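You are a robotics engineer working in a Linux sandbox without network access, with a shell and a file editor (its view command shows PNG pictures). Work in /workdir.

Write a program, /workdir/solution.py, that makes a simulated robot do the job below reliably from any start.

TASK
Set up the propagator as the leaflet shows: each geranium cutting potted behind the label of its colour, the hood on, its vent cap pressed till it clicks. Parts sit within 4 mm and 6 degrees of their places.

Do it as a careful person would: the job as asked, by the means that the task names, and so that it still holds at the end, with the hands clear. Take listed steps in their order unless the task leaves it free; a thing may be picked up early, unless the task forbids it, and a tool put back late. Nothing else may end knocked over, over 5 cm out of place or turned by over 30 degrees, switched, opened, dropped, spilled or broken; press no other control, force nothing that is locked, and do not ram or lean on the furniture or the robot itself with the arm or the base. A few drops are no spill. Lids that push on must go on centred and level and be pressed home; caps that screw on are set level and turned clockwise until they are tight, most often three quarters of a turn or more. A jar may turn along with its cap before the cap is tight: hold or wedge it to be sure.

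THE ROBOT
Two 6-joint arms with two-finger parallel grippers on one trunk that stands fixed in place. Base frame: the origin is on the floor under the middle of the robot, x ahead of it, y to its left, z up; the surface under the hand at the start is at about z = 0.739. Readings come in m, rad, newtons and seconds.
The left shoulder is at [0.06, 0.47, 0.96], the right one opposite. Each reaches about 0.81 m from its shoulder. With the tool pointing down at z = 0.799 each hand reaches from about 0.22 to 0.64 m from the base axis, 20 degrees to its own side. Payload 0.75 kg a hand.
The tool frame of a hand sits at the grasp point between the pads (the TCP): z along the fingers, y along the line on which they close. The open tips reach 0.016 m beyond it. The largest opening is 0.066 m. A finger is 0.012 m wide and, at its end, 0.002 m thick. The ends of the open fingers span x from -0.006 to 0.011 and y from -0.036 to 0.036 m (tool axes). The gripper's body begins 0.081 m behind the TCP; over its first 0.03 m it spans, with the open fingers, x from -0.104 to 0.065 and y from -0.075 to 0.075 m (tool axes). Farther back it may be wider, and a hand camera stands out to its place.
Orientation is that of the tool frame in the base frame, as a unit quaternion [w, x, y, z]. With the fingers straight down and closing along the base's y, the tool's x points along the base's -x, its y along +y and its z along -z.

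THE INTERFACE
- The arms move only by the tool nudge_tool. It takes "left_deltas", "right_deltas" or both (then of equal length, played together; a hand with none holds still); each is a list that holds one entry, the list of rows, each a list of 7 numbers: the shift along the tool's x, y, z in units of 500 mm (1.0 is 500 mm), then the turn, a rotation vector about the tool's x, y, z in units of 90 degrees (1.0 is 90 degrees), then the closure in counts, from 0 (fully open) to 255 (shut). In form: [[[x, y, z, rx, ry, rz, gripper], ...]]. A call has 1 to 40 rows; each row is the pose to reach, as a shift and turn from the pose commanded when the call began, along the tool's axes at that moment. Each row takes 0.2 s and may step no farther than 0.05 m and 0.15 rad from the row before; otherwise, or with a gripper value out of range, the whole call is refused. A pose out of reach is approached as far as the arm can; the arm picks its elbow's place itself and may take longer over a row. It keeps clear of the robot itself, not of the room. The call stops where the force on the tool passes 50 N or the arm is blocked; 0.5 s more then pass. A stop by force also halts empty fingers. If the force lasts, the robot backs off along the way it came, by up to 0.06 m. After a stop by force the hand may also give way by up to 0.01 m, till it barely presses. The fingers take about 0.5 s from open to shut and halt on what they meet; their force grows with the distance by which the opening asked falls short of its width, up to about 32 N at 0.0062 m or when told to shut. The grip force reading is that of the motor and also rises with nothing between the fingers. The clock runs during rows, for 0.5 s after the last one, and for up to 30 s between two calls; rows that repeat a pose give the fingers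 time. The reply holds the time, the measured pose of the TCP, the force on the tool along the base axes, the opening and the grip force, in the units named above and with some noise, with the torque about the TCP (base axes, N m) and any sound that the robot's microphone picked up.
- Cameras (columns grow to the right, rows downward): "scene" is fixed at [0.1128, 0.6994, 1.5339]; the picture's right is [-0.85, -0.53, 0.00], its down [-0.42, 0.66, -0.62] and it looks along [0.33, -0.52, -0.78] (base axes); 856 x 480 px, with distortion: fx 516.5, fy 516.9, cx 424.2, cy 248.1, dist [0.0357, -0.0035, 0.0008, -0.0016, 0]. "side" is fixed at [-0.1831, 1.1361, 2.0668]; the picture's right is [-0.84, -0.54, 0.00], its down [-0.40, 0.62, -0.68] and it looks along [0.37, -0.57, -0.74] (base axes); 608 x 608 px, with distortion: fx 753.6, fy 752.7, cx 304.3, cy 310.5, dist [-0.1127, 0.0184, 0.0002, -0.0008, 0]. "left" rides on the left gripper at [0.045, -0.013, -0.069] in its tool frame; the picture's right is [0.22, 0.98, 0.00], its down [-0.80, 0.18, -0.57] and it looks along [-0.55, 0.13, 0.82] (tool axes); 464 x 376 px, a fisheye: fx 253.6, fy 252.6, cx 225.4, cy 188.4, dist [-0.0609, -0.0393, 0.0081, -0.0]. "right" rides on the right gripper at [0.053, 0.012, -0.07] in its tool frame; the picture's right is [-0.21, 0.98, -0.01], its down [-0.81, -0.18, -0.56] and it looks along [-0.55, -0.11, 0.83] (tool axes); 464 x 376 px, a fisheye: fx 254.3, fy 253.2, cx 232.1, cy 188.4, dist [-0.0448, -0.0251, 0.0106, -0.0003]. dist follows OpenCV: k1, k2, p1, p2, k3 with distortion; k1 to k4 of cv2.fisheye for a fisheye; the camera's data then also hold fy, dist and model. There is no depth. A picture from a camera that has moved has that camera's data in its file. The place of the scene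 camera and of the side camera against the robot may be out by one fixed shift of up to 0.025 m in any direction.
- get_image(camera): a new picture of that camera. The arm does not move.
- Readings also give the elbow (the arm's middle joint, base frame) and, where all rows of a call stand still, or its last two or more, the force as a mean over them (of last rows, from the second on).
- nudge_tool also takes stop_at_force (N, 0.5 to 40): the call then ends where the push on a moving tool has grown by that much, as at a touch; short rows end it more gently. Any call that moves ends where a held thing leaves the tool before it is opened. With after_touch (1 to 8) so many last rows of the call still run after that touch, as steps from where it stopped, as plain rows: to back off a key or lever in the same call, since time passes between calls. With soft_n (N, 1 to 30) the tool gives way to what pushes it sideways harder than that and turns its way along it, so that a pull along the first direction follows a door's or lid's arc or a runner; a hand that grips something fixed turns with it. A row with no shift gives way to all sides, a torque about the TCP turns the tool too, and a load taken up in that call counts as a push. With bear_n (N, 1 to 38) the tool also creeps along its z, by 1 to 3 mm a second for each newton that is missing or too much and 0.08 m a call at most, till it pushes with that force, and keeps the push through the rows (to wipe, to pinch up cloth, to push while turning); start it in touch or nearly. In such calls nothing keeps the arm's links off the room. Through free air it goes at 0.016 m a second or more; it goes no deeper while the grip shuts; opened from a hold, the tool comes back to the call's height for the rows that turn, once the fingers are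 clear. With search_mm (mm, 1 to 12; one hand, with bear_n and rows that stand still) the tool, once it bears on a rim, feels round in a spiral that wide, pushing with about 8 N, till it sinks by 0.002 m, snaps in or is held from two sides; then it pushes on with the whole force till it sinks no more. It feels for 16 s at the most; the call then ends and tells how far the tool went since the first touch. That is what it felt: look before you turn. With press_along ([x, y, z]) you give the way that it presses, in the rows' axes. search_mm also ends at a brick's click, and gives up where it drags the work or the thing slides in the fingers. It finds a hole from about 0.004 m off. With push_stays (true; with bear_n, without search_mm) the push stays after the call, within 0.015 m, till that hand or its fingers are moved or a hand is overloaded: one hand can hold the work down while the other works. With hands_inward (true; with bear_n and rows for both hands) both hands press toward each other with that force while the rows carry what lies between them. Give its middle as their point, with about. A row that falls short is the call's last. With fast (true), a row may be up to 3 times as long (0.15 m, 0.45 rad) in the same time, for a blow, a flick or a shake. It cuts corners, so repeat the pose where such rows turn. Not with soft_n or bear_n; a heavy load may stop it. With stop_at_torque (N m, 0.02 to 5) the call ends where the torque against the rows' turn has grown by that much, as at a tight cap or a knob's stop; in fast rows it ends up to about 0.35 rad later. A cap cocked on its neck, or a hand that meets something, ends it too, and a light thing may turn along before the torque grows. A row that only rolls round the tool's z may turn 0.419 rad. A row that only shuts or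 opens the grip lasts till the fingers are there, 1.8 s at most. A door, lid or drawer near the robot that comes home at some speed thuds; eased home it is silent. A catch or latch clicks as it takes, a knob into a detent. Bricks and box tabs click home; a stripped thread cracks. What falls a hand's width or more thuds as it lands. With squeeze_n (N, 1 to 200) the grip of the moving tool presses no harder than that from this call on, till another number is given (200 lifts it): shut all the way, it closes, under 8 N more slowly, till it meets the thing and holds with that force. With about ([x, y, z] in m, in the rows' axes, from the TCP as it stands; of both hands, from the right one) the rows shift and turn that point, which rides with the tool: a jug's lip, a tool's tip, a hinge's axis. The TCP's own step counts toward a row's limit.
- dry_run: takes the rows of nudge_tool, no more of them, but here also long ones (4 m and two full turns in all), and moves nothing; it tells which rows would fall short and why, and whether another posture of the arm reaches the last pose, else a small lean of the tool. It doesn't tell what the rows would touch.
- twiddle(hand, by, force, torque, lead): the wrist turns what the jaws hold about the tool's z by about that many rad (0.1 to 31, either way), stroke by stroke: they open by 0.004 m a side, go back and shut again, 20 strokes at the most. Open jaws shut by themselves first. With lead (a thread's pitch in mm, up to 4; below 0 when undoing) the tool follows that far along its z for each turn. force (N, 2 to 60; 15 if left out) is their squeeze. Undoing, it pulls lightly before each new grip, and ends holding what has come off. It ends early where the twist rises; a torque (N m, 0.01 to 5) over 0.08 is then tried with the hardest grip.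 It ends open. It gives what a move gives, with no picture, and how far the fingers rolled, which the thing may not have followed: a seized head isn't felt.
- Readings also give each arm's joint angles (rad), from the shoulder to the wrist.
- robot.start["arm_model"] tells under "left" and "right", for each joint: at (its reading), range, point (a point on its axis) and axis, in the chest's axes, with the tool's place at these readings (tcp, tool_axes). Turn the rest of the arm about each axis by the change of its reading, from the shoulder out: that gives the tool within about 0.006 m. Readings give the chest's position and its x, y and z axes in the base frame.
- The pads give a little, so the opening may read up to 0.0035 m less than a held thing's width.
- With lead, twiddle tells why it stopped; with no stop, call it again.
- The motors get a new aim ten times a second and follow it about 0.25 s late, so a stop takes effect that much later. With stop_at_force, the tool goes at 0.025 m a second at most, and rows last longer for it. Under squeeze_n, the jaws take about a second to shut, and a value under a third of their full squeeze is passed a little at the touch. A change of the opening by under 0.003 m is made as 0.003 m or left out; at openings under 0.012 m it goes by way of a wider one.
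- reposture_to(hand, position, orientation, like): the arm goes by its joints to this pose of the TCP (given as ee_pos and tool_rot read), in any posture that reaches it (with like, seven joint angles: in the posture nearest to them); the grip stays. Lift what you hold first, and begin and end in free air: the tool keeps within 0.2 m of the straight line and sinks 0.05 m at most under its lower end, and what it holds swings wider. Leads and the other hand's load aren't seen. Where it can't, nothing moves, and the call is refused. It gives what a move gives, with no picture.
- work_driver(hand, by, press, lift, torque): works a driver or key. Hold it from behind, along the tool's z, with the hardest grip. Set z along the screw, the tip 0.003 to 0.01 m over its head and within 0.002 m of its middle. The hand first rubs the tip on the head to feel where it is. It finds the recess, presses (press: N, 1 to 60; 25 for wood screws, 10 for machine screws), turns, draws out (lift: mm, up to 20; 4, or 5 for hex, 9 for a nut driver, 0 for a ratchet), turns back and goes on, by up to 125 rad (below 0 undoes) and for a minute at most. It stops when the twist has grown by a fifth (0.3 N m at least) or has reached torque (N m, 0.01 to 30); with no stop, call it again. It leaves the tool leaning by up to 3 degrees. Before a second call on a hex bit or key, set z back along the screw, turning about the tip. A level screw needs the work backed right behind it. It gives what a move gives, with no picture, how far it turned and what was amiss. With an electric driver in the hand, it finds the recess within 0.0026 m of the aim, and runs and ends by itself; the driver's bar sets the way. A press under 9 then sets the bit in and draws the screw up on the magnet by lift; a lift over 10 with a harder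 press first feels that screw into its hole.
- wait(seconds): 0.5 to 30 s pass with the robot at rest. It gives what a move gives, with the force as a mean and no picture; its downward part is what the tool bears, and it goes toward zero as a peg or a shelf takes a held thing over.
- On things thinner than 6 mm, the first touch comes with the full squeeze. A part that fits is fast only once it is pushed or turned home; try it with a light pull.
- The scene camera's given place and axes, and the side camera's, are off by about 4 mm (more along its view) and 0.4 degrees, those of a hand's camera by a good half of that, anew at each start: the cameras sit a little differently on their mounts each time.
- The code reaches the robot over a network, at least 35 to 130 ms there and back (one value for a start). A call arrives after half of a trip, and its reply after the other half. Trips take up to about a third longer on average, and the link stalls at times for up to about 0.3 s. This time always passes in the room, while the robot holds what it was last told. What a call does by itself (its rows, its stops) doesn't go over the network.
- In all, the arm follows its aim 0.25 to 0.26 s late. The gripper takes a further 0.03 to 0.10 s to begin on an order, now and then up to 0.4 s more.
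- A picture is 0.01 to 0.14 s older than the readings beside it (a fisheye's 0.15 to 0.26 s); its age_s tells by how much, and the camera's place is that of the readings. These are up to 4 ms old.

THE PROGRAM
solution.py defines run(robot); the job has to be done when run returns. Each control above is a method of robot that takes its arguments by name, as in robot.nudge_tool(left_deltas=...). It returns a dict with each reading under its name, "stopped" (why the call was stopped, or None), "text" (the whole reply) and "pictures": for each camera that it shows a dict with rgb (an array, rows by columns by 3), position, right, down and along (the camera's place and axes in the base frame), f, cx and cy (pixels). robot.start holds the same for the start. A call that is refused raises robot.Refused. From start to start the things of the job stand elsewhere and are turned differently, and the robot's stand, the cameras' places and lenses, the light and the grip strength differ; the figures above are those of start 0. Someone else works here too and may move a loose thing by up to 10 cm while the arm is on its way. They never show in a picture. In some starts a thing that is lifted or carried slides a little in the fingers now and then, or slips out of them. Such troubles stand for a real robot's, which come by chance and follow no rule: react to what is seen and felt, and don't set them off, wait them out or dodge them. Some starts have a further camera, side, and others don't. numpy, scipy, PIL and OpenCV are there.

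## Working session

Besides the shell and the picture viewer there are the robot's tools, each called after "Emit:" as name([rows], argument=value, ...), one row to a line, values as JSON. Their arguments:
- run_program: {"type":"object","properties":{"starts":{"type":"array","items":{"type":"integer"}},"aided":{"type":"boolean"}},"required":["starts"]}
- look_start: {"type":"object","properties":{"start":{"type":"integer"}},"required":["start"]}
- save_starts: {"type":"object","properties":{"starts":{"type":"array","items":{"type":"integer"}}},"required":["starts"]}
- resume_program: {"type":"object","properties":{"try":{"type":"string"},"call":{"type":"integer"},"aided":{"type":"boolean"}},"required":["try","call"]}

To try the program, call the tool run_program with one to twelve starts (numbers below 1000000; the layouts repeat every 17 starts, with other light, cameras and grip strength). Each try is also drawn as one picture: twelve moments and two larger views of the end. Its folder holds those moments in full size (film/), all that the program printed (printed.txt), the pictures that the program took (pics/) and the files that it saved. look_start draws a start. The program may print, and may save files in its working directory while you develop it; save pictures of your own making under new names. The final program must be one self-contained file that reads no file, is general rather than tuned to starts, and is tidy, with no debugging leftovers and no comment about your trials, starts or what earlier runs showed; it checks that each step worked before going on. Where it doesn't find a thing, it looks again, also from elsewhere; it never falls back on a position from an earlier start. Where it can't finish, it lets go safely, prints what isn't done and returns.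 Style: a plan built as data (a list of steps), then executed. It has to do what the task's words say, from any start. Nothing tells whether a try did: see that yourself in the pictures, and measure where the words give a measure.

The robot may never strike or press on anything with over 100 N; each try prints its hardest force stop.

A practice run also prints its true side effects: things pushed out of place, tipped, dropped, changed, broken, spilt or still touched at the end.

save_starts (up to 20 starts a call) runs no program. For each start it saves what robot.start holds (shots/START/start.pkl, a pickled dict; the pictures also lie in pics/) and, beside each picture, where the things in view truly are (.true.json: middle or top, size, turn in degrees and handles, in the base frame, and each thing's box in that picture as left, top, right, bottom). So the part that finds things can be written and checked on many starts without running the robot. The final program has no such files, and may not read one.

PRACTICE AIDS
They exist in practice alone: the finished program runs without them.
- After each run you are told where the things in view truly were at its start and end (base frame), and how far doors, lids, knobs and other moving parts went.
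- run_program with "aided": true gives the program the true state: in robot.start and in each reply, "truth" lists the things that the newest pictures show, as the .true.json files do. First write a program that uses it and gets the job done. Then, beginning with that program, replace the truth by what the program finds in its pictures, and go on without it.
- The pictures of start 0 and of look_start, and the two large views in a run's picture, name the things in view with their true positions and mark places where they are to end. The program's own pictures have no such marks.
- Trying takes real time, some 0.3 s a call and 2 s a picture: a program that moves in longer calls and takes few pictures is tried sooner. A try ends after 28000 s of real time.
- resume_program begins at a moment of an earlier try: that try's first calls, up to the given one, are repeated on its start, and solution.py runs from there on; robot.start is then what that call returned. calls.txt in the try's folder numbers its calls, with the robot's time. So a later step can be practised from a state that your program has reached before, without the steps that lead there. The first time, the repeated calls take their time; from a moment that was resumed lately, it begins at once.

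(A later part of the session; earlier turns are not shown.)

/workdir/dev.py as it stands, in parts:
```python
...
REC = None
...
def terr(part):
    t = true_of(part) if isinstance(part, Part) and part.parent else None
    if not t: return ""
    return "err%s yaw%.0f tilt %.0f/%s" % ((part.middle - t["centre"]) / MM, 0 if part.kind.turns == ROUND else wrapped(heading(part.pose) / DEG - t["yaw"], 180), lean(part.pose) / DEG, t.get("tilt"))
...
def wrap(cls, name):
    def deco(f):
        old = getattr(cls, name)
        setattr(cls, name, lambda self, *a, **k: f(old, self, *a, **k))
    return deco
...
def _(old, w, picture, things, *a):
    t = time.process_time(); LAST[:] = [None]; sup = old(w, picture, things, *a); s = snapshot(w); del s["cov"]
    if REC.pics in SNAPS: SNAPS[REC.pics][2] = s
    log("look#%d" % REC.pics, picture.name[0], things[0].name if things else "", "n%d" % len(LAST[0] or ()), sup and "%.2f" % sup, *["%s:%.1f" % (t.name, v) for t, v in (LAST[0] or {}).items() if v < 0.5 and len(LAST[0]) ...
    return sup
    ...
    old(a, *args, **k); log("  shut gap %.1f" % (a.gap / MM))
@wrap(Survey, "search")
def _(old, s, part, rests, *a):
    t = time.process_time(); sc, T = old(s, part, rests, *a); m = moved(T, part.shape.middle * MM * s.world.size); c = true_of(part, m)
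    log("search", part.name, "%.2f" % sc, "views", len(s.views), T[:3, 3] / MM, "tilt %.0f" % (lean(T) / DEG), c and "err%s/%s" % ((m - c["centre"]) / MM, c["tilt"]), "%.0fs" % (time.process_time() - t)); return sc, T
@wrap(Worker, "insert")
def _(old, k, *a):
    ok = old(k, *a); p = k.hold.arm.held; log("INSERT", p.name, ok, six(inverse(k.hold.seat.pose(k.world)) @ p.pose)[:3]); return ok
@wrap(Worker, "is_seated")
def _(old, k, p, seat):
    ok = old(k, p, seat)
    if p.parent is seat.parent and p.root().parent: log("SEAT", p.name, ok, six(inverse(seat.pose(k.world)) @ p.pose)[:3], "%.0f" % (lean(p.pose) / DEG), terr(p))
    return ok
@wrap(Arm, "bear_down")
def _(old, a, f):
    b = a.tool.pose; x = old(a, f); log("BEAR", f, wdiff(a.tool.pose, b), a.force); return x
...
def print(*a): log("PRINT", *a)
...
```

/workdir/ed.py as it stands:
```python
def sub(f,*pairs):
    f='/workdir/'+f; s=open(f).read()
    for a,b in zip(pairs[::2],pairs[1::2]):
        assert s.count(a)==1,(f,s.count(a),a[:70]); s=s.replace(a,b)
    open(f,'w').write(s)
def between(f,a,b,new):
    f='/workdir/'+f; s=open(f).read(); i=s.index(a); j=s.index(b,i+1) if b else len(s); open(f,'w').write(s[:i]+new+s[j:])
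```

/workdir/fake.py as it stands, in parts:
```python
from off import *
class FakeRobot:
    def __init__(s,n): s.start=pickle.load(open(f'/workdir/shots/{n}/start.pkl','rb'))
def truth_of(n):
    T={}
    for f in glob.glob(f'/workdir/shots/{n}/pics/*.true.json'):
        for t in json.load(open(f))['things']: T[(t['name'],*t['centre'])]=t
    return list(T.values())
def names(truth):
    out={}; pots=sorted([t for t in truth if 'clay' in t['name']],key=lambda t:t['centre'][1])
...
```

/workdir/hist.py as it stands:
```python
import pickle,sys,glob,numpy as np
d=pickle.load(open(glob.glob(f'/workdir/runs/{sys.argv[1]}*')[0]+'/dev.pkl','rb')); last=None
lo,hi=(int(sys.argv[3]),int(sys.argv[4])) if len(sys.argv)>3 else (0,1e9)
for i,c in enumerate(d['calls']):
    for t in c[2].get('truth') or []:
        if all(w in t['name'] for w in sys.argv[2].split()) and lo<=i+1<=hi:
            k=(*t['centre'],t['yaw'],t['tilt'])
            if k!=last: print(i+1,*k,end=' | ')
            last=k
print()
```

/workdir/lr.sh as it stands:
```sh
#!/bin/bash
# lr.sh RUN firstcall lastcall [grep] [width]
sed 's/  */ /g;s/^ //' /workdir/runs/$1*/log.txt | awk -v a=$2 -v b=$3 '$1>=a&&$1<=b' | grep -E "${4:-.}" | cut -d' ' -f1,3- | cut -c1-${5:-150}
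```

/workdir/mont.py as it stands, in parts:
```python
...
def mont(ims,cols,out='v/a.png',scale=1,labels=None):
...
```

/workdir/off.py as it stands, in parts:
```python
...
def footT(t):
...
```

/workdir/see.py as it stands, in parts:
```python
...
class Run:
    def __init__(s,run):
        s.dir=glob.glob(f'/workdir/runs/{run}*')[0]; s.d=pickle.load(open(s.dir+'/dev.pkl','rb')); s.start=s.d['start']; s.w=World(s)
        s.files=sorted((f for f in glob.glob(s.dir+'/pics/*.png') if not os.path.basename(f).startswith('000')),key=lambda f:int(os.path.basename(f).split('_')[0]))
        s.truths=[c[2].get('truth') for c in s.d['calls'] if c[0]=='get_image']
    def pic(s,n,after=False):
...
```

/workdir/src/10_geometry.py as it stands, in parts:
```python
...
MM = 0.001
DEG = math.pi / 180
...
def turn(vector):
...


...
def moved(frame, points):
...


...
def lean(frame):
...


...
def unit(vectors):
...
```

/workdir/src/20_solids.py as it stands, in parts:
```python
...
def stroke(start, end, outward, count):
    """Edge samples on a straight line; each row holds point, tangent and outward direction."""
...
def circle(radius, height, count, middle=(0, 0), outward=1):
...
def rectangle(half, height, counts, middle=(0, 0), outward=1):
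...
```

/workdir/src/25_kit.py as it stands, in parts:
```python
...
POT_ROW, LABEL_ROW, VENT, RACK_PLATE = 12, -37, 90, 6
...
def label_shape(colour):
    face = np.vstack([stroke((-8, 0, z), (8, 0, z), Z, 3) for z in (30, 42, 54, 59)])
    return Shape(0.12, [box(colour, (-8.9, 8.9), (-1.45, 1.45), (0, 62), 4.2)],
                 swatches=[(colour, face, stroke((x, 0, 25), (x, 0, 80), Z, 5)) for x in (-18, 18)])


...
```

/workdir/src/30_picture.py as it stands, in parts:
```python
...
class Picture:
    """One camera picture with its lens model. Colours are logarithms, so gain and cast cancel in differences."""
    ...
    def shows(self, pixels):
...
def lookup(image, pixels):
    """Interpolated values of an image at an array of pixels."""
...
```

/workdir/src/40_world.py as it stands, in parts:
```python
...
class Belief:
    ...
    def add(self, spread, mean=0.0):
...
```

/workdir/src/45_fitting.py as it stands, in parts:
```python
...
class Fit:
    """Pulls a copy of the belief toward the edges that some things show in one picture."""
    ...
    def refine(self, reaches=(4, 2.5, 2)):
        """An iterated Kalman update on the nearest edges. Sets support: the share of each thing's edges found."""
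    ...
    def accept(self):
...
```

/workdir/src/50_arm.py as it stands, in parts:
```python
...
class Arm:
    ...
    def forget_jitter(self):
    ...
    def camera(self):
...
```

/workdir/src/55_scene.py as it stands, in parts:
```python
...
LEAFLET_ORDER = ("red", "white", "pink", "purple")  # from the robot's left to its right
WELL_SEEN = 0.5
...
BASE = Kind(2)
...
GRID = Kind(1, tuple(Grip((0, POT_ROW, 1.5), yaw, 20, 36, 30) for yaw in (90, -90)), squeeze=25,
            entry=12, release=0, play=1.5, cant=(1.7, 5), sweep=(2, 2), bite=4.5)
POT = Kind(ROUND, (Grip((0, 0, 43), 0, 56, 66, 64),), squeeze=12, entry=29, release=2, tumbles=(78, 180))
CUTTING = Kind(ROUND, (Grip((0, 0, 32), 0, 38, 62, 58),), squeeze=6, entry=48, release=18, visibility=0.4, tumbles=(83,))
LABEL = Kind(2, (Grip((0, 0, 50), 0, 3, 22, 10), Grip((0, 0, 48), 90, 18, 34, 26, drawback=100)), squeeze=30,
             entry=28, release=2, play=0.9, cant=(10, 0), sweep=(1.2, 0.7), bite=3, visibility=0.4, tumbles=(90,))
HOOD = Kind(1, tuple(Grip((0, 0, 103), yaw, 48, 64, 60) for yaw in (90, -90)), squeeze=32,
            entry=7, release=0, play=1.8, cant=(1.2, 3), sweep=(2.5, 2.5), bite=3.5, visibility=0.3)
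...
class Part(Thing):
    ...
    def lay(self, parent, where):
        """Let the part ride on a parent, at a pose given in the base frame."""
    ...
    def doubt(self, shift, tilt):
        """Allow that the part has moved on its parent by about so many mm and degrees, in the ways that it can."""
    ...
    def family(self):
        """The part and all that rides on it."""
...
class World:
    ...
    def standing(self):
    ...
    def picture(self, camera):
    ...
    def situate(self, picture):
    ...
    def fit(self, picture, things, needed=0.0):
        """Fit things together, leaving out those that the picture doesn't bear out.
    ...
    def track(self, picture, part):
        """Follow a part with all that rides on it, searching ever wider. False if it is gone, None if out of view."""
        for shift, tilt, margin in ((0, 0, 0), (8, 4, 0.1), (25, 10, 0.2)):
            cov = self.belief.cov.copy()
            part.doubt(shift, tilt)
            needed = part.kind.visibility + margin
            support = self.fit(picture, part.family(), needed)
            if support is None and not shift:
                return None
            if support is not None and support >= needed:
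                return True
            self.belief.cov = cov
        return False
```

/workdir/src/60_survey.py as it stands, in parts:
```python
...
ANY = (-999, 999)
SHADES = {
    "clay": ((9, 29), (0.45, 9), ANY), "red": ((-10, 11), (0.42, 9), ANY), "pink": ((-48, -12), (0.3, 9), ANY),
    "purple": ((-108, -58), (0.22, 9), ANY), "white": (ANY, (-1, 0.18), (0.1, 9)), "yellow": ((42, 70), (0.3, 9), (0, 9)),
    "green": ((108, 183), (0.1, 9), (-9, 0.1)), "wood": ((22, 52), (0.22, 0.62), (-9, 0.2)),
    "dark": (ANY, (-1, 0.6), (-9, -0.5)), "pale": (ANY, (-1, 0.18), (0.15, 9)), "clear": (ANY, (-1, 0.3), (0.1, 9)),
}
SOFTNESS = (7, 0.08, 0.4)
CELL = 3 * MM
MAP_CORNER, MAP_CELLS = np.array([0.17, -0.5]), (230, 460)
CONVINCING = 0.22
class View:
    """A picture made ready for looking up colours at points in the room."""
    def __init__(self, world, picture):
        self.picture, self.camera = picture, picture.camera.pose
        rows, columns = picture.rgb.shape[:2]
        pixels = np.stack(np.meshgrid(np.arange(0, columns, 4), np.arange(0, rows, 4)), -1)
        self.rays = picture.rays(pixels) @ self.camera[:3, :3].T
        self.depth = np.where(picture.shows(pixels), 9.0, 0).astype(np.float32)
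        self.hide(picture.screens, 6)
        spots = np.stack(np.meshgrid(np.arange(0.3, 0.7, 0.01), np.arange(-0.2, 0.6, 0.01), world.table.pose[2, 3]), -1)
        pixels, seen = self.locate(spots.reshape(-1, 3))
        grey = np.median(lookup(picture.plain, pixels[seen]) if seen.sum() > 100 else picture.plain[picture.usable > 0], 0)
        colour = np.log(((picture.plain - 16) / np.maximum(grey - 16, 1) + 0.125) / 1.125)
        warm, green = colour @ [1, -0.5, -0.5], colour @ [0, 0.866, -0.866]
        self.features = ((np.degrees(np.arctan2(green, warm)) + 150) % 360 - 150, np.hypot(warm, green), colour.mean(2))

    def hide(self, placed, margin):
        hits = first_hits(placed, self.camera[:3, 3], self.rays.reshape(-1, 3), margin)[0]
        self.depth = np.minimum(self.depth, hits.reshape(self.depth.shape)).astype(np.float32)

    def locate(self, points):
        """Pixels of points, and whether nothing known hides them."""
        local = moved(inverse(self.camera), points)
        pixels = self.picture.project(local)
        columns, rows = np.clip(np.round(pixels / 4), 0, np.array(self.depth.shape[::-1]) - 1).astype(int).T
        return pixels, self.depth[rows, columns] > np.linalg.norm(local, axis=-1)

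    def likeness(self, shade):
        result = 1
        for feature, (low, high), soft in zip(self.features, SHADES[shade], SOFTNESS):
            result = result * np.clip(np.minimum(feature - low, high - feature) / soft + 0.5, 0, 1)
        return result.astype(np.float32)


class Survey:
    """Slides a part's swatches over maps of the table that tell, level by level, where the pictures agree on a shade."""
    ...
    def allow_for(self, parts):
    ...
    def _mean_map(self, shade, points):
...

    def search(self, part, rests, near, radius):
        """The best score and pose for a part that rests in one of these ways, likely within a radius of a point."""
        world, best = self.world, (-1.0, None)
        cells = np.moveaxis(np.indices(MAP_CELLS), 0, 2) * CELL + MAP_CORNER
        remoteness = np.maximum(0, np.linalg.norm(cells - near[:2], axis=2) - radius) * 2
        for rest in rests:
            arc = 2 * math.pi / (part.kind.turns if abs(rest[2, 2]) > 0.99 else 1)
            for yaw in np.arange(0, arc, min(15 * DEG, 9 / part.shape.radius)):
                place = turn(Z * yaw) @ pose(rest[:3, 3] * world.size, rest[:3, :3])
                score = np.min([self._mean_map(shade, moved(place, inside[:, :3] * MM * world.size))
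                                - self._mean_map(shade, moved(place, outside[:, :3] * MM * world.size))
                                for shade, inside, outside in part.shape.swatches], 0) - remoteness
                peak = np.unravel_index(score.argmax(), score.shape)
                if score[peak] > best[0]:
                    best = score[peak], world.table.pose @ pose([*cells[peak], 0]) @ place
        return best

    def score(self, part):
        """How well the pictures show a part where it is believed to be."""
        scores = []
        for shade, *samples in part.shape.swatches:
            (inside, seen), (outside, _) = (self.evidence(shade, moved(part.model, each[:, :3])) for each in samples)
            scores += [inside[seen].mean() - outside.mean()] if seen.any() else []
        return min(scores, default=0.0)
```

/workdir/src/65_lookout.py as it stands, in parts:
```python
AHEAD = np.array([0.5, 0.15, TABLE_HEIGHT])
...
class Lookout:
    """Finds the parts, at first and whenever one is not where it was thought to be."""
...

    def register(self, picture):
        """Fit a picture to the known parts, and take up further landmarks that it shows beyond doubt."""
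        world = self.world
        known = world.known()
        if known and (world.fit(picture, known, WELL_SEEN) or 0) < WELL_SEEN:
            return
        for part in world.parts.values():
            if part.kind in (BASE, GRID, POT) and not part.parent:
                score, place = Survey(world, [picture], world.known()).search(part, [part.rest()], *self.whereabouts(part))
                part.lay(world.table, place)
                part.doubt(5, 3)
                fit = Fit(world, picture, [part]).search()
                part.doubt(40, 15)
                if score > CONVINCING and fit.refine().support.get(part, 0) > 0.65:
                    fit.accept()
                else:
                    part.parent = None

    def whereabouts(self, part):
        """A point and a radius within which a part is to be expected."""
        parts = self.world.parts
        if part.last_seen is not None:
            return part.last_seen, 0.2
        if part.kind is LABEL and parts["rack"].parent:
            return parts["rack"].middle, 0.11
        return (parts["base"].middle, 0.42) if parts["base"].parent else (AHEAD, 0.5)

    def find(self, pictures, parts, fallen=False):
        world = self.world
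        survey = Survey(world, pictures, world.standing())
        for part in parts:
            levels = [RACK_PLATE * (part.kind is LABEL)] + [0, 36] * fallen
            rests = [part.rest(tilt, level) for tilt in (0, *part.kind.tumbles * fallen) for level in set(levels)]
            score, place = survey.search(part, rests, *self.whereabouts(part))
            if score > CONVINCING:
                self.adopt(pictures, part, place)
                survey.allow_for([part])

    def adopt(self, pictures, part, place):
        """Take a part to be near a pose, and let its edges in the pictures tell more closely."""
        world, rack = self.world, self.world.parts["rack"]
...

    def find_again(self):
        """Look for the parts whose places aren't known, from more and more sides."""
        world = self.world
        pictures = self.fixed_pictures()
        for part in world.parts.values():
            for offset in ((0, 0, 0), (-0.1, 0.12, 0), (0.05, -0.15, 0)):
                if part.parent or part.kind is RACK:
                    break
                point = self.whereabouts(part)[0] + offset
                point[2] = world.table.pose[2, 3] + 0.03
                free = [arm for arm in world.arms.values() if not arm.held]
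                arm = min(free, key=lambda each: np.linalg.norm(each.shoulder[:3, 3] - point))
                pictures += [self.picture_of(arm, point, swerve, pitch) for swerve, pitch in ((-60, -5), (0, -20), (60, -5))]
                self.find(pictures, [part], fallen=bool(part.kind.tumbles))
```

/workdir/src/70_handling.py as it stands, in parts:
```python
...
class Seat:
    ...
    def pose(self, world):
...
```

View /workdir/v/a.png

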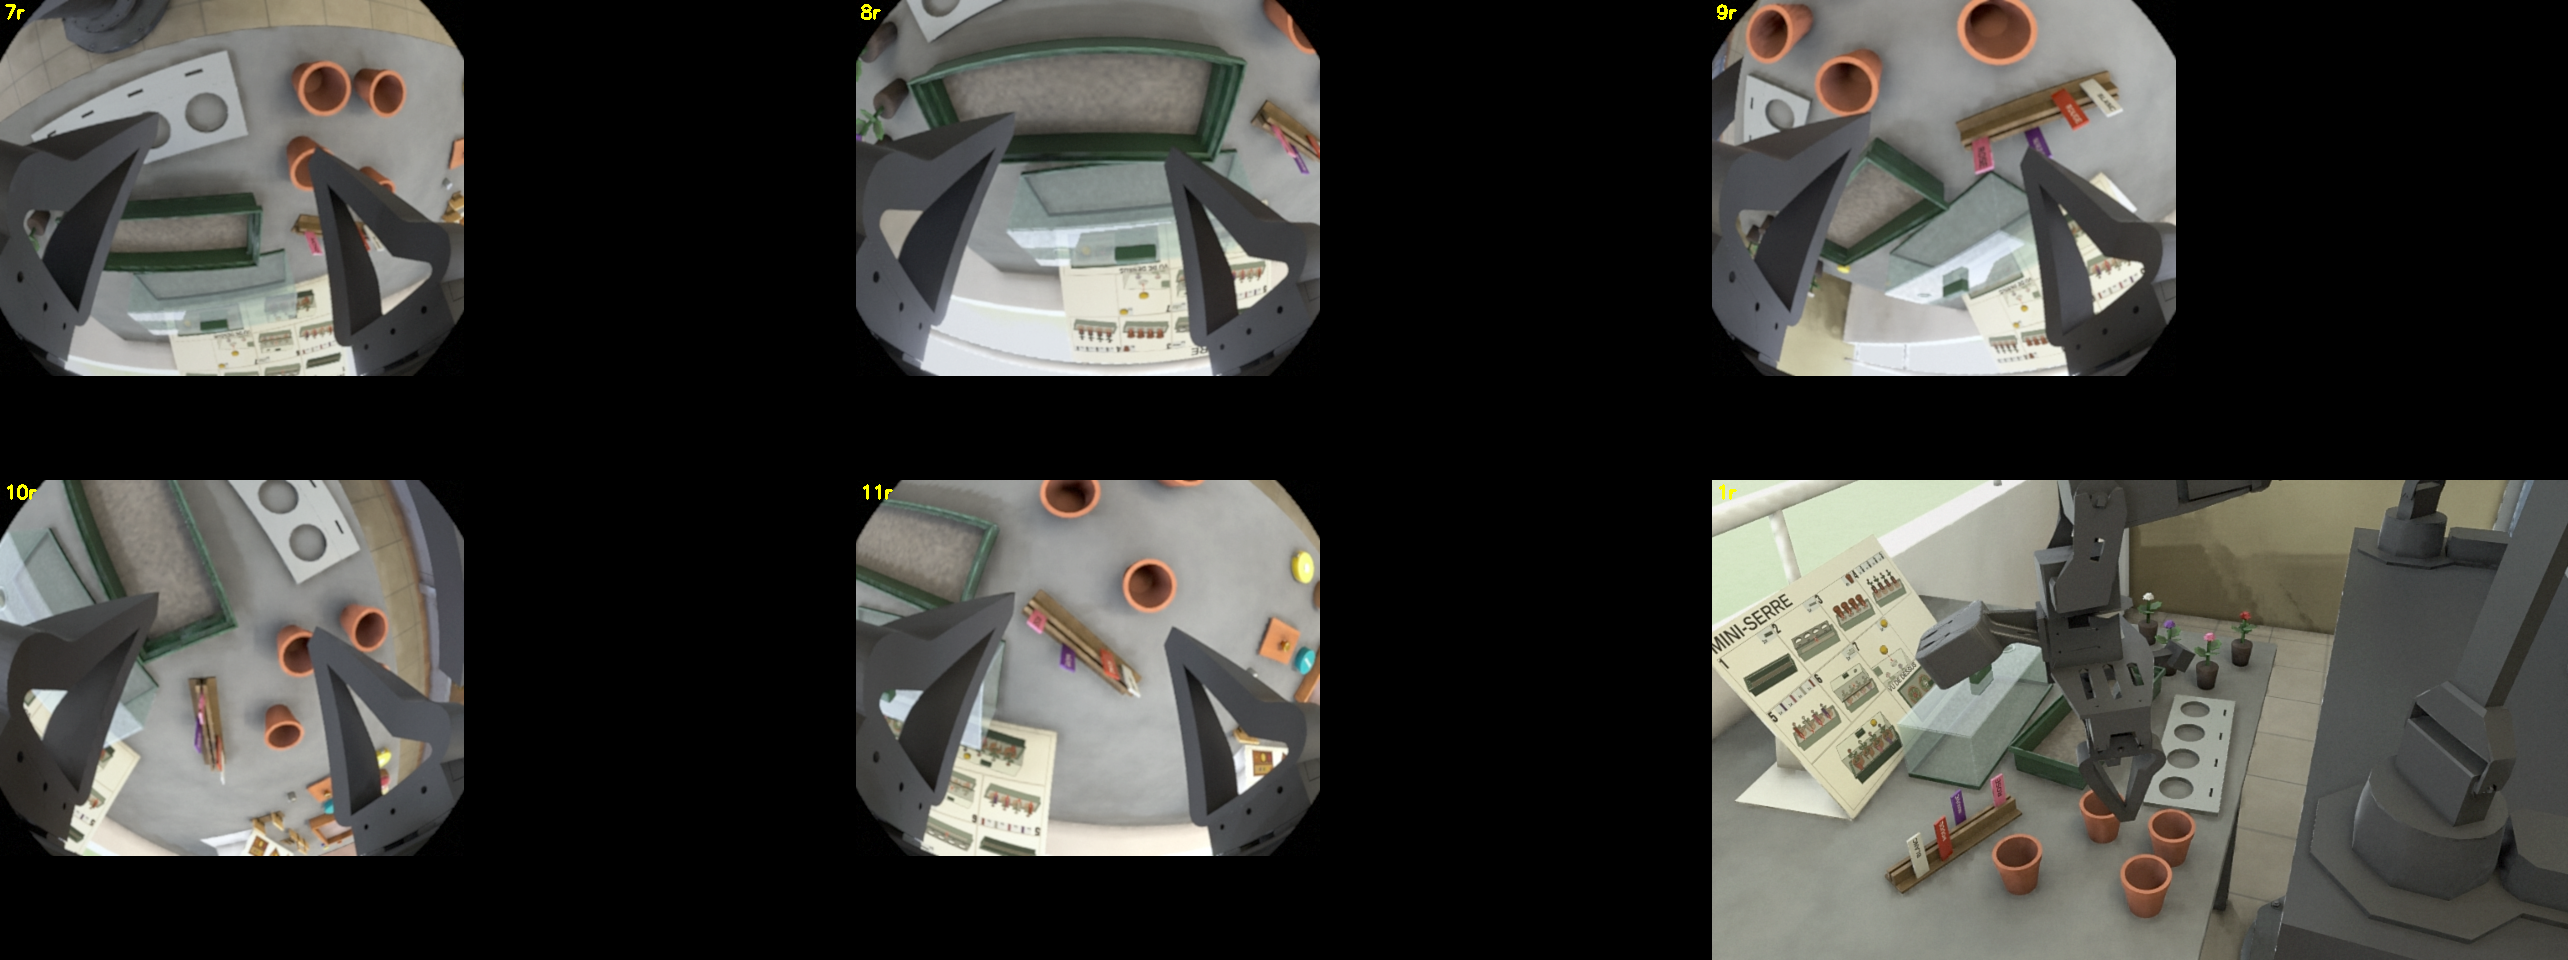

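```bash
cd /workdir && cat > t14.py <<'E'
# colour statistics at true places, in survey pictures of runs
from see import *
from fake import names
import collections
def survey_pics(r):
    log=open(r.dir+'/log.txt').read().split('CHECKPOINT')[0]; import re
    N=max(map(int,re.findall(r'look#(\d+)',log)))
    pics=[r.pic(n) for n in range(1,N+1)]
    T={}
    for tt in [r.start.get('truth')]+r.truths[:N]:
        for t in tt or []: T[(t['name'],*np.round(t['centre'],2)) if 'clay' in t['name'] else t['name']]=t
    return pics,names(list(T.values()))
if __name__=='__main__':
  for run in sys.argv[1:]:
    r=Run(run); pics,N=survey_pics(r); w=r.w; off=w.parts['base'].middle-N['base']['centre']; L=Lookout(w)
    for k,t in N.items():
        p=w.parts[k]
        if not p.parent:
            p.lay(w.table,pose(off)@footT(t)); p.doubt(2,2)
            for q in pics: w.fit(q,[p],.6)
    views=[View(w,q) for q in pics]; print(run)
    for k,p in w.parts.items():
        if p.kind in (LABEL,CUTTING) and p.parent:
            o=collections.defaultdict(list)
            pts=np.array([(x,0,z) for x in (-6,6) for z in (32,40,48,56)]) if p.kind is LABEL else p.shape.swatches[0][1][:,:3]
            for v in views:
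                px,seen=v.locate(moved(p.model,pts))
                if seen.all() and (p.kind is CUTTING or abs(unit(v.camera[:3,3]-p.middle)@p.pose[:3,1])>.25): o[v.picture.name[:2]].append([np.median(lookup(f.astype(np.float32),px)) for f in v.features])
            print('  ',k,*['%s %.0f/%.2f/%.2f'%(c,*np.median(x,0)) for c,x in o.items()])
E
python t14.py 014_start0 014_start4 014_start9; ./lr.sh 014_start0 30 30 'search rack|search white l|rack n'
```

```text
014_start0
   red cutting sc -4/0.95/-0.40 si 2/0.96/-0.52 ri -3/0.93/-0.34
   pink cutting sc -31/0.55/0.02 si -26/0.49/0.02 ri -39/0.58/0.22
   purple cutting sc -86/0.60/-0.34 si -88/0.55/-0.36 ri -90/0.64/-0.30
   white cutting sc -28/0.04/0.61 si 33/0.10/0.17 ri -123/0.06/0.56
   red label ri -8/0.33/-0.14 le -2/0.81/-0.55
   pink label ri -14/0.36/-0.26 le -25/0.52/-0.26
   purple label ri -40/0.25/-0.55 le -86/0.46/-0.50
   white label ri 91/0.04/0.18 le 58/0.04/0.12
014_start4
   red cutting si -10/1.05/-0.25 ri -2/0.92/-0.40
   pink cutting si -44/0.64/0.36 ri -32/0.55/0.02
   purple cutting si -90/0.76/-0.15
   white cutting sc -98/0.03/0.58 si -74/0.05/0.55 ri 42/0.04/0.52
   red label si 3/0.91/-0.60 ri 3/0.56/-0.34 le 3/0.78/-0.35
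   pink label si -23/0.50/-0.27 ri -18/0.39/-0.22 le -22/0.52/-0.08
   purple label sc -82/0.61/-0.32 si -72/0.31/-0.29 ri -75/0.22/-0.19 le -74/0.46/-0.06
   white label sc -4/0.04/0.34 si 38/0.05/0.26 ri -22/0.02/0.24 le 4/0.10/0.35
014_start9
   red cutting sc 2/0.93/-0.48 si -10/0.85/-0.11 ri -9/1.04/-0.24
   pink cutting si -44/0.52/0.38 ri -41/0.56/0.34
   purple cutting si -95/0.64/-0.02 ri -93/0.71/-0.10
   white cutting si -139/0.06/0.66 ri -105/0.04/0.46
   red label sc 11/1.11/-0.66 ri 5/0.31/0.02 le 15/0.86/-0.36
   pink label sc -21/0.55/-0.02 le -12/0.56/-0.14
   purple label sc -77/0.62/-0.44 ri -77/0.24/-0.05 le -79/0.49/-0.33
   white label sc 49/0.06/0.36 le 64/0.07/0.37
30 search rack 0.63 views 12 [608. 493. 739.6] tilt 0 None 0s
30 look#12 l rack n1 0.79 
30 look#12 l rack n1 0.92 
30 look#12 l rack n1 0.86 
30 look#12 l rack n1 0.82 
30 search white label 0.32 views 12 [842. 877. 745.5] tilt 0 err[228. 455. 1.]/0 1s
```

```bash
cd /workdir && cat > t15.py <<'E'
from t14 import *
ims=[]
for run in sys.argv[2:]:
    r=Run(run); pics,N=survey_pics(r); w=r.w; off=w.parts['base'].middle-N['base']['centre']; c=np.array(N[sys.argv[1]]['centre'])+off; k=0
    for q in pics:
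        px,seen=View(w,q).locate(c[None]); d=np.linalg.norm(q.camera.pose[:3,3]-c); h=int(0.06*q.focal[0]/d)
        if seen[0] and q.name!='right' and k<7: k+=1; ims.append(cv2.resize(cv2.getRectSubPix(np.ascontiguousarray(q.rgb[:,:,::-1]),(2*h,2*h),tuple(map(float,px[0]))),(190,190),interpolation=cv2.INTER_CUBIC))
    ims+=[ims[0]*0]*(7-k)
mont(ims,7)
E
python t15.py "white label" 014_start0 014_start4 014_start9
```

```text
(no output)
```

View /workdir/v/a.png

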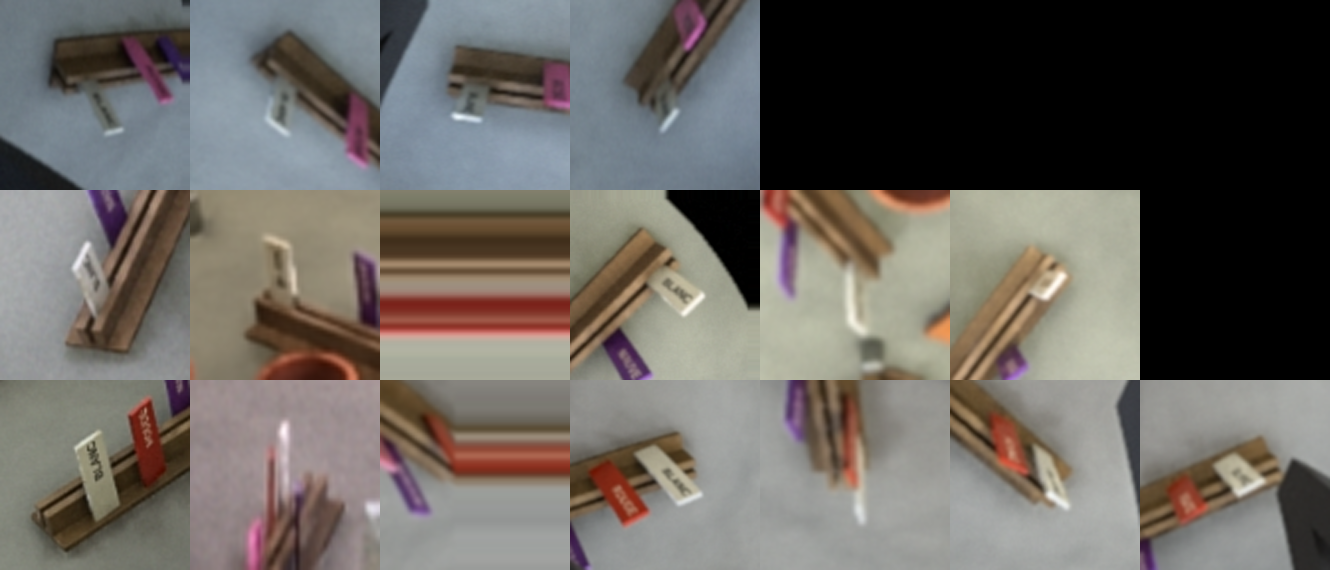

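```bash
cd /workdir && python hist.py 014_start0 "clay" 100 112 | cut -c1-700; cat > sup.py <<'E'
import sys,re,glob,collections,numpy as np
D=collections.defaultdict(list)
for a in sys.argv[1:]:
  for f in glob.glob(f'/workdir/runs/{a}*/log.txt'):
    seen=set()
    for l in open(f).read().split('CHECKPOINT',1)[-1].split('\n'):
        m=re.search(r'look#(\d+) \w (.*?) n(\d+) ([\d.]+|None)',l)
        if m and (m[1],m[2]) not in seen:
            seen.add((m[1],m[2])); D[m[2].split()[-1]].append(np.nan if m[4]=='None' else float(m[4]))
for k,v in D.items(): v=np.array(v); print(k,len(v),'none',np.isnan(v).sum(),np.histogram(v[~np.isnan(v)],np.linspace(0,1.001,11))[0])
E
python sup.py 014 012 011; python see.py 014_start9 3 1 66 67 67r
```

```text
100 0.508 0.212 0.771 152.0 0 | 100 0.301 0.502 0.764 80.0 0 | 100 0.456 0.371 0.764 -86.0 0 | 100 0.508 0.277 0.771 132.0 0 | 101 0.508 0.212 0.771 152.0 0 | 101 0.301 0.502 0.764 80.0 0 | 101 0.456 0.371 0.764 -86.0 0 | 101 0.508 0.277 0.771 132.0 0 | 102 0.508 0.212 0.771 152.0 0 | 102 0.301 0.502 0.764 80.0 0 | 102 0.456 0.371 0.764 -86.0 0 | 102 0.508 0.277 0.771 132.0 0 | 103 0.508 0.212 0.771 152.0 0 | 103 0.301 0.502 0.764 80.0 0 | 103 0.456 0.371 0.764 -86.0 0 | 103 0.508 0.277 0.771 132.0 0 | 104 0.508 0.212 0.771 152.0 0 | 104 0.301 0.502 0.764 80.0 0 | 104 0.541 0.389 0.764 -86.0 0 | 104 0.508 0.277 0.771 132.0 0 | 105 0.508 0.212 0.771 152.0 0 | 105 0.301 0.502 0.764 80.0 0 | 10
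grid 57 none 0 [ 1  0  0  0  0  2 16  7  5 26]
base 457 none 5 [  0   0   0   0   1   3  24  45  90 289]
pot 102 none 0 [ 2  0  0  0  0  0  0  0  7 93]
label 322 none 46 [  0   1   2   0   1   4  43  46  37 142]
cutting 34 none 4 [ 0  0  0  1  0  1  0  1  0 27]
hood 46 none 0 [ 1  1 15  8 11  4  3  2  1  0]
cap 4 none 0 [0 0 0 1 0 0 0 1 0 2]
```

View /workdir/v/a.png

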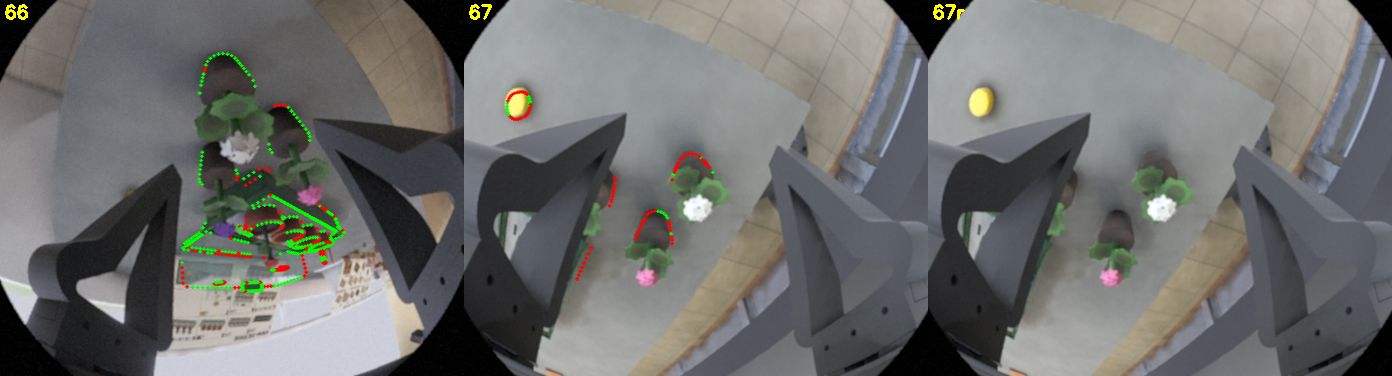

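```bash
cd /workdir && python sup.py 012 011 014_start0 014_start9 | grep grid; python - <<'E'
from ed import *
sub('src/60_survey.py',
'"red": ((-10, 11), (0.42, 9), ANY), "pink": ((-48, -12), (0.3, 9), ANY),','"red": ((-14, 19), (0.6, 9), ANY), "pink": ((-55, -9), (0.3, 0.78), ANY),',
'"purple": ((-108, -58), (0.22, 9), ANY), "white": (ANY, (-1, 0.18), (0.1, 9)),','"purple": ((-115, -58), (0.22, 9), ANY), "white": (ANY, (-1, 0.25), (0.15, 9)),',
'return pixels, self.depth[rows, columns] > np.linalg.norm(local, axis=-1)','return pixels, (self.depth[rows, columns] > np.linalg.norm(local, axis=-1)) & self.picture.shows(pixels)',
'self.depth = np.where(picture.shows(pixels), 9.0, 0).astype(np.float32)','self.depth = np.full(pixels.shape[:2], np.inf)',
'hits.reshape(self.depth.shape)).astype(np.float32)','hits.reshape(self.depth.shape))',
'''        result = 1
        for feature, (low, high), soft in zip(self.features, SHADES[shade], SOFTNESS):
            result = result * np.clip(np.minimum(feature - low, high - feature) / soft + 0.5, 0, 1)
        return result.astype(np.float32)
''','''        """How much each pixel has a shade, from 0 to 1. White is what is small and brighter than its surroundings."""
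        hue, chroma, brightness = self.features
        if shade == "white":
            brightness = np.minimum(brightness + 0.1, cv2.morphologyEx(brightness, cv2.MORPH_TOPHAT, np.ones((41, 41))))
        result = 1
        for feature, (low, high), soft in zip((hue, chroma, brightness), SHADES[shade], SOFTNESS):
            result = result * np.clip(np.minimum(feature - low, high - feature) / soft + 0.5, 0, 1)
        return cv2.dilate(result.astype(np.float32), np.ones((3, 3)), iterations=int(shade in LEAFLET_ORDER))
''')
between('src/60_survey.py','    def search(self, part','    def score(self','''    def search(self, part, rests, near, radius):
        """Likely poses, with their scores, of a part that rests in one of these ways, expected within a radius of a point."""
        world, places, scores = self.world, [], []
        for rest in rests:
            arc = 2 * math.pi / (part.kind.turns if abs(rest[2, 2]) > 0.99 else 1)
            for yaw in np.arange(0, arc, min(15 * DEG, 9 / part.shape.radius)):
                places.append(turn(Z * yaw) @ pose(rest[:3, 3] * world.size, rest[:3, :3]))
                scores.append(np.min([self._mean_map(shade, moved(places[-1], inside[:, :3] * MM * world.size))
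                                      - self._mean_map(shade, moved(places[-1], outside[:, :3] * MM * world.size))
                                      for shade, inside, outside in part.shape.swatches], 0))
        cells = np.moveaxis(np.indices(MAP_CELLS), 0, 2) * CELL + MAP_CORNER
        score = np.max(scores, 0) - np.maximum(0, np.linalg.norm(cells - near[:2], axis=2) - radius) * 2
        found = []
        for _ in range(5):
            peak = np.unravel_index(score.argmax(), score.shape)
            place = places[np.argmax([each[peak] for each in scores])]
            found.append((score[peak], world.table.pose @ pose([*cells[peak], 0]) @ place))
            score[np.linalg.norm(cells - cells[peak], axis=2) < 15 * MM] = -1
        return found

''')
sub('src/25_kit.py','for z in (30, 42, 54, 59)])','for z in (36, 50, 58, 62)])')
sub('src/55_scene.py','''        for shift, tilt, margin in ((0, 0, 0), (8, 4, 0.1), (25, 10, 0.2)):
''','''        for shift, tilt, margin in ((0, 0, 0), (8, 4, 0.1)):
''','searching ever wider','searching wider if need be',
'sweep=(2, 2), bite=4.5)','sweep=(2, 2), bite=4.5, visibility=0.75)')
between('src/65_lookout.py','    def register(self','    def find_again(self','''    def register(self, picture):
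        """Fit a picture to the known parts, and take up further landmarks that it shows beyond doubt."""
        world = self.world
        known = world.known()
        if known and (world.fit(picture, known, WELL_SEEN) or 0) < WELL_SEEN:
            return
        for part in world.parts.values():
            if part.kind in (BASE, GRID, POT) and not part.parent:
                score, place = Survey(world, [picture], world.known()).search(part, [part.rest()], *self.whereabouts(part))[0]
                self.suppose(part, place)
                fit = Fit(world, picture, [part]).search()
                part.doubt(40, 15)
                if score > CONVINCING and fit.refine().support.get(part, 0) > max(0.65, part.kind.visibility):
                    fit.accept()
                else:
                    part.parent = None

    def whereabouts(self, part):
        """A point and a radius within which a part is to be expected."""
        parts = self.world.parts
        if part.last_seen is not None:
            return part.last_seen, 0.2
        if part.kind is LABEL and parts["rack"].parent:
            return parts["rack"].middle, 0.13
        return (parts["base"].middle, 0.42) if parts["base"].parent else (AHEAD, 0.5)

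    def find(self, pictures, parts, fallen=False):
        """Take up those parts whose colours and edges agree with the pictures at some pose."""
        world, belief = self.world, self.world.belief
        survey = Survey(world, pictures, world.standing())
        for part in parts:
            levels = [RACK_PLATE * (part.kind is LABEL)] + [0, 36] * fallen
            rests = [part.rest(tilt, level) for tilt in (0, *part.kind.tumbles * fallen) for level in set(levels)]
            before, best, to_beat = (belief.mean, belief.cov), None, CONVINCING + part.kind.visibility
            for score, place in survey.search(part, rests, *self.whereabouts(part)):
                if score > max(CONVINCING / 2, to_beat - 1):
                    belief.mean, belief.cov = map(np.copy, before)
                    merit = score + self.adopt(pictures, part, place)
                    if merit > to_beat:
                        best, to_beat = place, merit
            belief.mean, belief.cov = before
            part.parent = None
            if best is not None:
                self.adopt(pictures, part, best)
                survey.allow_for([part])

    def suppose(self, part, place):
        world, rack = self.world, self.world.parts["rack"]
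        if part.kind is LABEL and lean(place) < 0.1 and rack.parent and np.linalg.norm(place[:3, 3] - rack.middle) < 0.1:
            place = pose(place[:3, 3], rack.pose[:3, :3])
        if part.kind in (BASE, HOOD) and place[1, 0] > 0:
            place = place @ turn(Z * math.pi)
        part.lay(world.table, place)
        part.doubt(4, 300 / part.shape.radius)

    def adopt(self, pictures, part, place):
        """Take a part to be near a pose and fit it to the nearest pictures. Gives the share of its edges that they show."""
        self.suppose(part, place)
        supports = []
        for picture in sorted(pictures, key=lambda each: np.linalg.norm(each.camera.pose[:3, 3] - part.middle) / each.focal[0]):
            for arm in self.world.arms.values():
                arm.forget_jitter()
            support = self.world.fit(picture, part.family(), part.kind.visibility) if len(supports) < 5 else None
            supports += [] if support is None else [support]
        return sum(supports) / max(2, len(supports))

''')
between('dev.py','@wrap(Survey, "search")','@wrap(Worker, "insert")','''@wrap(Survey, "search")
def _(old, s, part, rests, *a):
    found = old(s, part, rests, *a); SCORES[:] = found; return found
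SCORES, QUIET = [], []
@wrap(Lookout, "adopt")
def _(old, k, pictures, part, place):
    QUIET.append(1); sup = old(k, pictures, part, place); QUIET.pop()
    ADOPT.setdefault(part.name, []).append("%.2f+%.2f" % ([sc for sc, T in SCORES if T is place][0], sup)); return sup
ADOPT = {}
@wrap(Lookout, "find")
def _(old, k, pictures, parts, *a, **kw):
    ADOPT.clear(); old(k, pictures, parts, *a, **kw)
    for p in parts: x = ADOPT.get(p.name, [""]); log("FIND", p.name, x[-1] if p.parent else "NONE", terr(p), "of", *x[:-1 if p.parent else 9])
''')
sub('dev.py','''    log("look#%d" % REC.pics''','''    if not QUIET: log("look#%d" % REC.pics''')
E
cat > t16.py <<'E'
# replay the first survey of runs offline
from t14 import *
import re
def replay(run):
    r=Run(run); _,N=survey_pics(r); n=len(_); snaps=r.d['snaps']; w=World(r); L=Lookout(w); pics=[]; o=[]; info={}
    for k in range(1,n+1):
        cam,a,b=snaps[k]; f=r.files[k-1]; j=json.load(open(f[:-4]+'.json')); j['rgb']=cv2.imread(f)[:,:,::-1].copy()
        for s,arm in w.arms.items(): arm.joints,arm.gap=a['arms'][s]['joints'],a['arms'][s]['gap']; arm.forget_jitter()
        pics.append(w.situate(Picture(cam,j))); L.register(pics[-1])
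        if cam in w.arms and (k==n or snaps[k+1][0]!=cam): w.fit(pics[-1],w.arms[cam].fingers)
    search,adopt=Survey.search,L.adopt; S=[]
    def s2(*a): S[:]=search(*a); return S
    def a2(p,part,place): x=adopt(p,part,place); info.setdefault(part.name,[]).append(([sc for sc,T in S if T is place][0],x)); return x
    Survey.search,L.adopt=s2,a2; L.find(pics,[p for p in w.parts.values() if not p.parent]); Survey.search=search
    off=w.parts['base'].middle-N['base']['centre']
    for k,p in w.parts.items():
        short=''.join(x[:2] for x in k.split())
        if not p.parent: o.append(short.upper()+'=NONE'+str(np.round(info.get(k,[]),2).tolist())); continue
        e=min(np.linalg.norm(p.middle-off-t['centre']) for q,t in N.items() if q==k or q[-3:]==k[-3:]=='pot')/MM if k in N else 0
        if k in info or e>6: o.append(short+(':%.0f+%.0f'%tuple(np.array(info[k][-1])*100) if k in info else '')+('(%.0f)'%(100*sorted(map(sum,info[k][:-1]))[-2]) if len(info.get(k,[]))>2 else '')+(' ERR%.0f'%e)*int(e>6))
    print(run,*o,flush=True); return w,pics
if __name__=='__main__':
    for a in sys.argv[1:]:
        for d in sorted(glob.glob(f'runs/{a}*')): replay(os.path.basename(d)+'/..' [:0])
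E
sed -i "s|s.dir=glob.glob(f'/workdir/runs/{run}\*')\[0\]|s.dir=sorted(glob.glob(f'/workdir/runs/{run}*'))[0]|" see.py; time python t16.py 014
```

```text
grid 24 none 0 [ 0  0  0  0  0  0  0  0  0 24]
014_start0 ho:45+77(112) ra:68+83(138) ca:78+97 recu:86+100 picu:69+83 pucu:70+100 whcu:69+85 rela:90+95 pila:90+92 pula:99+96 whla:26+58(53)
014_start4 ho:44+69(113) ra:62+51(110) ca:90+86 recu:81+87 picu:86+100 pucu:76+98 whcu:69+97 rela:80+83 pila:97+94 pula:97+95 whla:37+84(115)
014_start9 ho:33+72(104) ra:53+51(96) ca:92+97 recu:64+97 picu:67+91 pucu:74+99 whcu:69+100 rela:57+94 pila:82+88 pula:77+97 whla:36+84(108)
real	0m49.608s
user	0m43.298s
sys	0m2.637s
```

```bash
cd /workdir && cat > t15.py <<'E'
from t16 import *
ims=[]
for run in sys.argv[2:]:
    w,pics=replay(run); p=w.parts[sys.argv[1]]; c=p.middle; a=[];b=[]
    for q in pics:
        v=View(w,q); px,seen=v.locate(c[None]); d=np.linalg.norm(q.camera.pose[:3,3]-c); h=int(0.05*q.focal[0]/d)
        if seen[0] and len(a)<8:
            cut=lambda im:cv2.resize(cv2.getRectSubPix(np.ascontiguousarray(im),(2*h+1,2*h+1),tuple(map(float,px[0]))),(150,150),interpolation=cv2.INTER_CUBIC)
            a.append(cut(q.rgb[:,:,::-1])); l=cut(np.dstack([(v.likeness(p.shape.swatches[0][0])*255).astype(np.uint8)]*3))
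            for _,i,o in p.shape.swatches:
                for pts,col in ((i,(0,200,0)),(o,(0,0,255))):
                    for u in v.locate(moved(p.model,pts[:,:3]))[0]: cv2.circle(l,tuple(((u-px[0]+h+.5)*150/(2*h+1)).astype(int).tolist()),1,col,-1)
            b.append(l)
    ims+=a+[a[0]*0]*(8-len(a))+b+[a[0]*0]*(8-len(a))
mont(ims,8)
E
python t15.py "white label" 014_start0 014_start4 014_start9 >/dev/null
```

```text
(no output)
```

View /workdir/v/a.png

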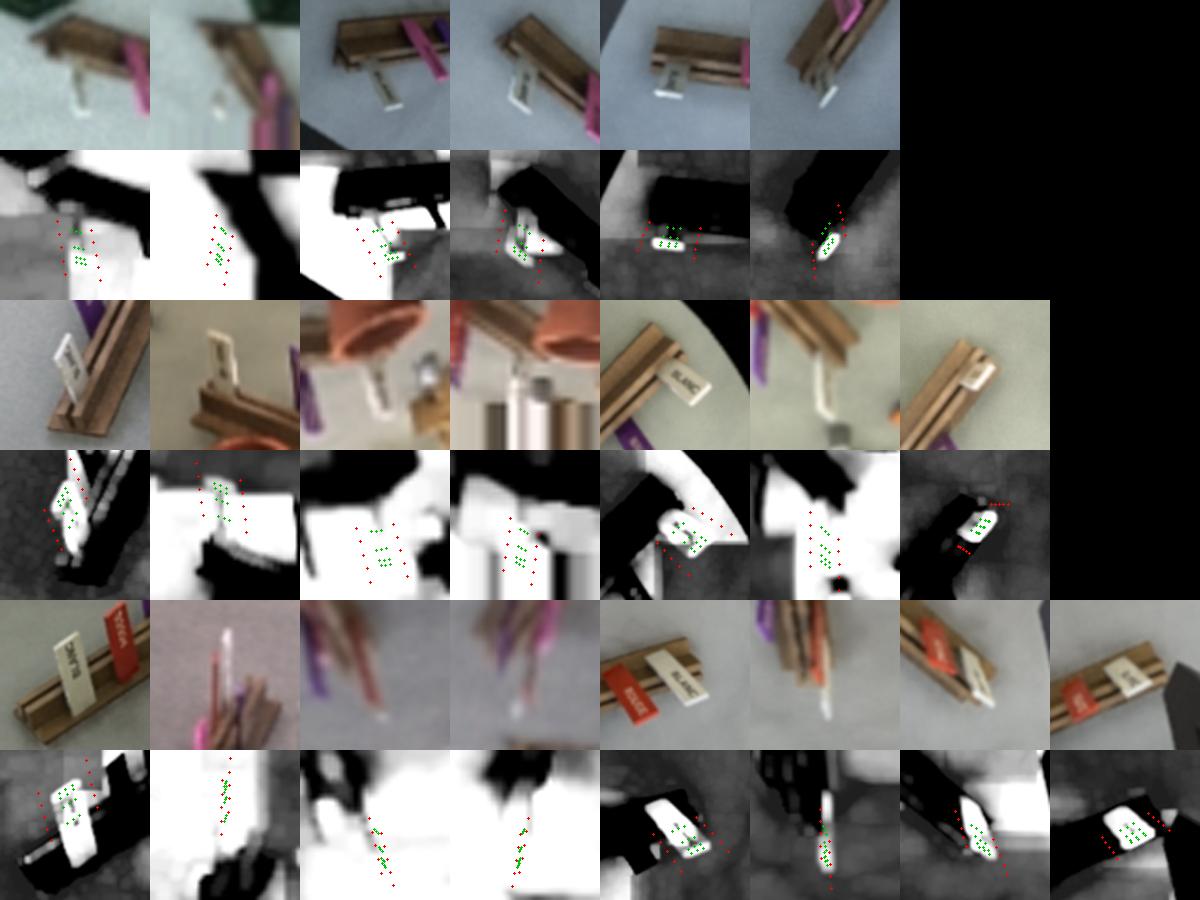

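```bash
cd /workdir && python - <<'E'
from ed import *
sub('src/60_survey.py',
'''White is what is small and brighter than its surroundings."""''','''White is what is brighter than the table nearby."""''',
'''            brightness = np.minimum(brightness + 0.1, cv2.morphologyEx(brightness, cv2.MORPH_TOPHAT, np.ones((41, 41))))
''','''            weight = np.exp(-(brightness / 0.25) ** 2 - (chroma / 0.15) ** 2)
            level = cv2.GaussianBlur(weight * brightness, (0, 0), 16) / (cv2.GaussianBlur(weight, (0, 0), 16) + 0.01)
            brightness = 2.5 * (brightness - level)
''','(-1, 0.25), (0.15, 9)),','(-1, 0.25), (0.35, 9)),')
sub('src/25_kit.py','''                 swatches=[(colour, face, stroke((x, 0, 25), (x, 0, 80), Z, 5)) for x in (-18, 18)])''',
'''                 [(rectangle((8.9, 1.45), 62, (5, 1)), colour, "table")] * (colour == "white"),
                 [(colour, face, np.vstack([stroke((x, y, 30), (x, y, 85), Z, 3) for y in (-10, 10)])) for x in (-18, 18)])''')
E
python t15.py "white label" 014_start0 014_start4 014_start9
```

```text
014_start0 ho:45+77(112) ra:68+83(138) ca:78+97 recu:86+100 picu:69+83 pucu:70+100 whcu:70+89(151) rela:82+95 pila:83+92 pula:93+96 whla:33+69(45)
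014_start4 ho:44+69(113) ra:62+51(110) ca:90+86 recu:81+87 picu:86+100 pucu:76+98 whcu:72+97 rela:83+82 pila:98+94 pula:91+95 whla:61+83
014_start9 ho:33+72(104) ra:53+51(96) ca:92+97 recu:64+97 picu:67+91 pucu:74+99 whcu:78+100 rela:55+94 pila:76+88 pula:73+97 whla:64+84
```

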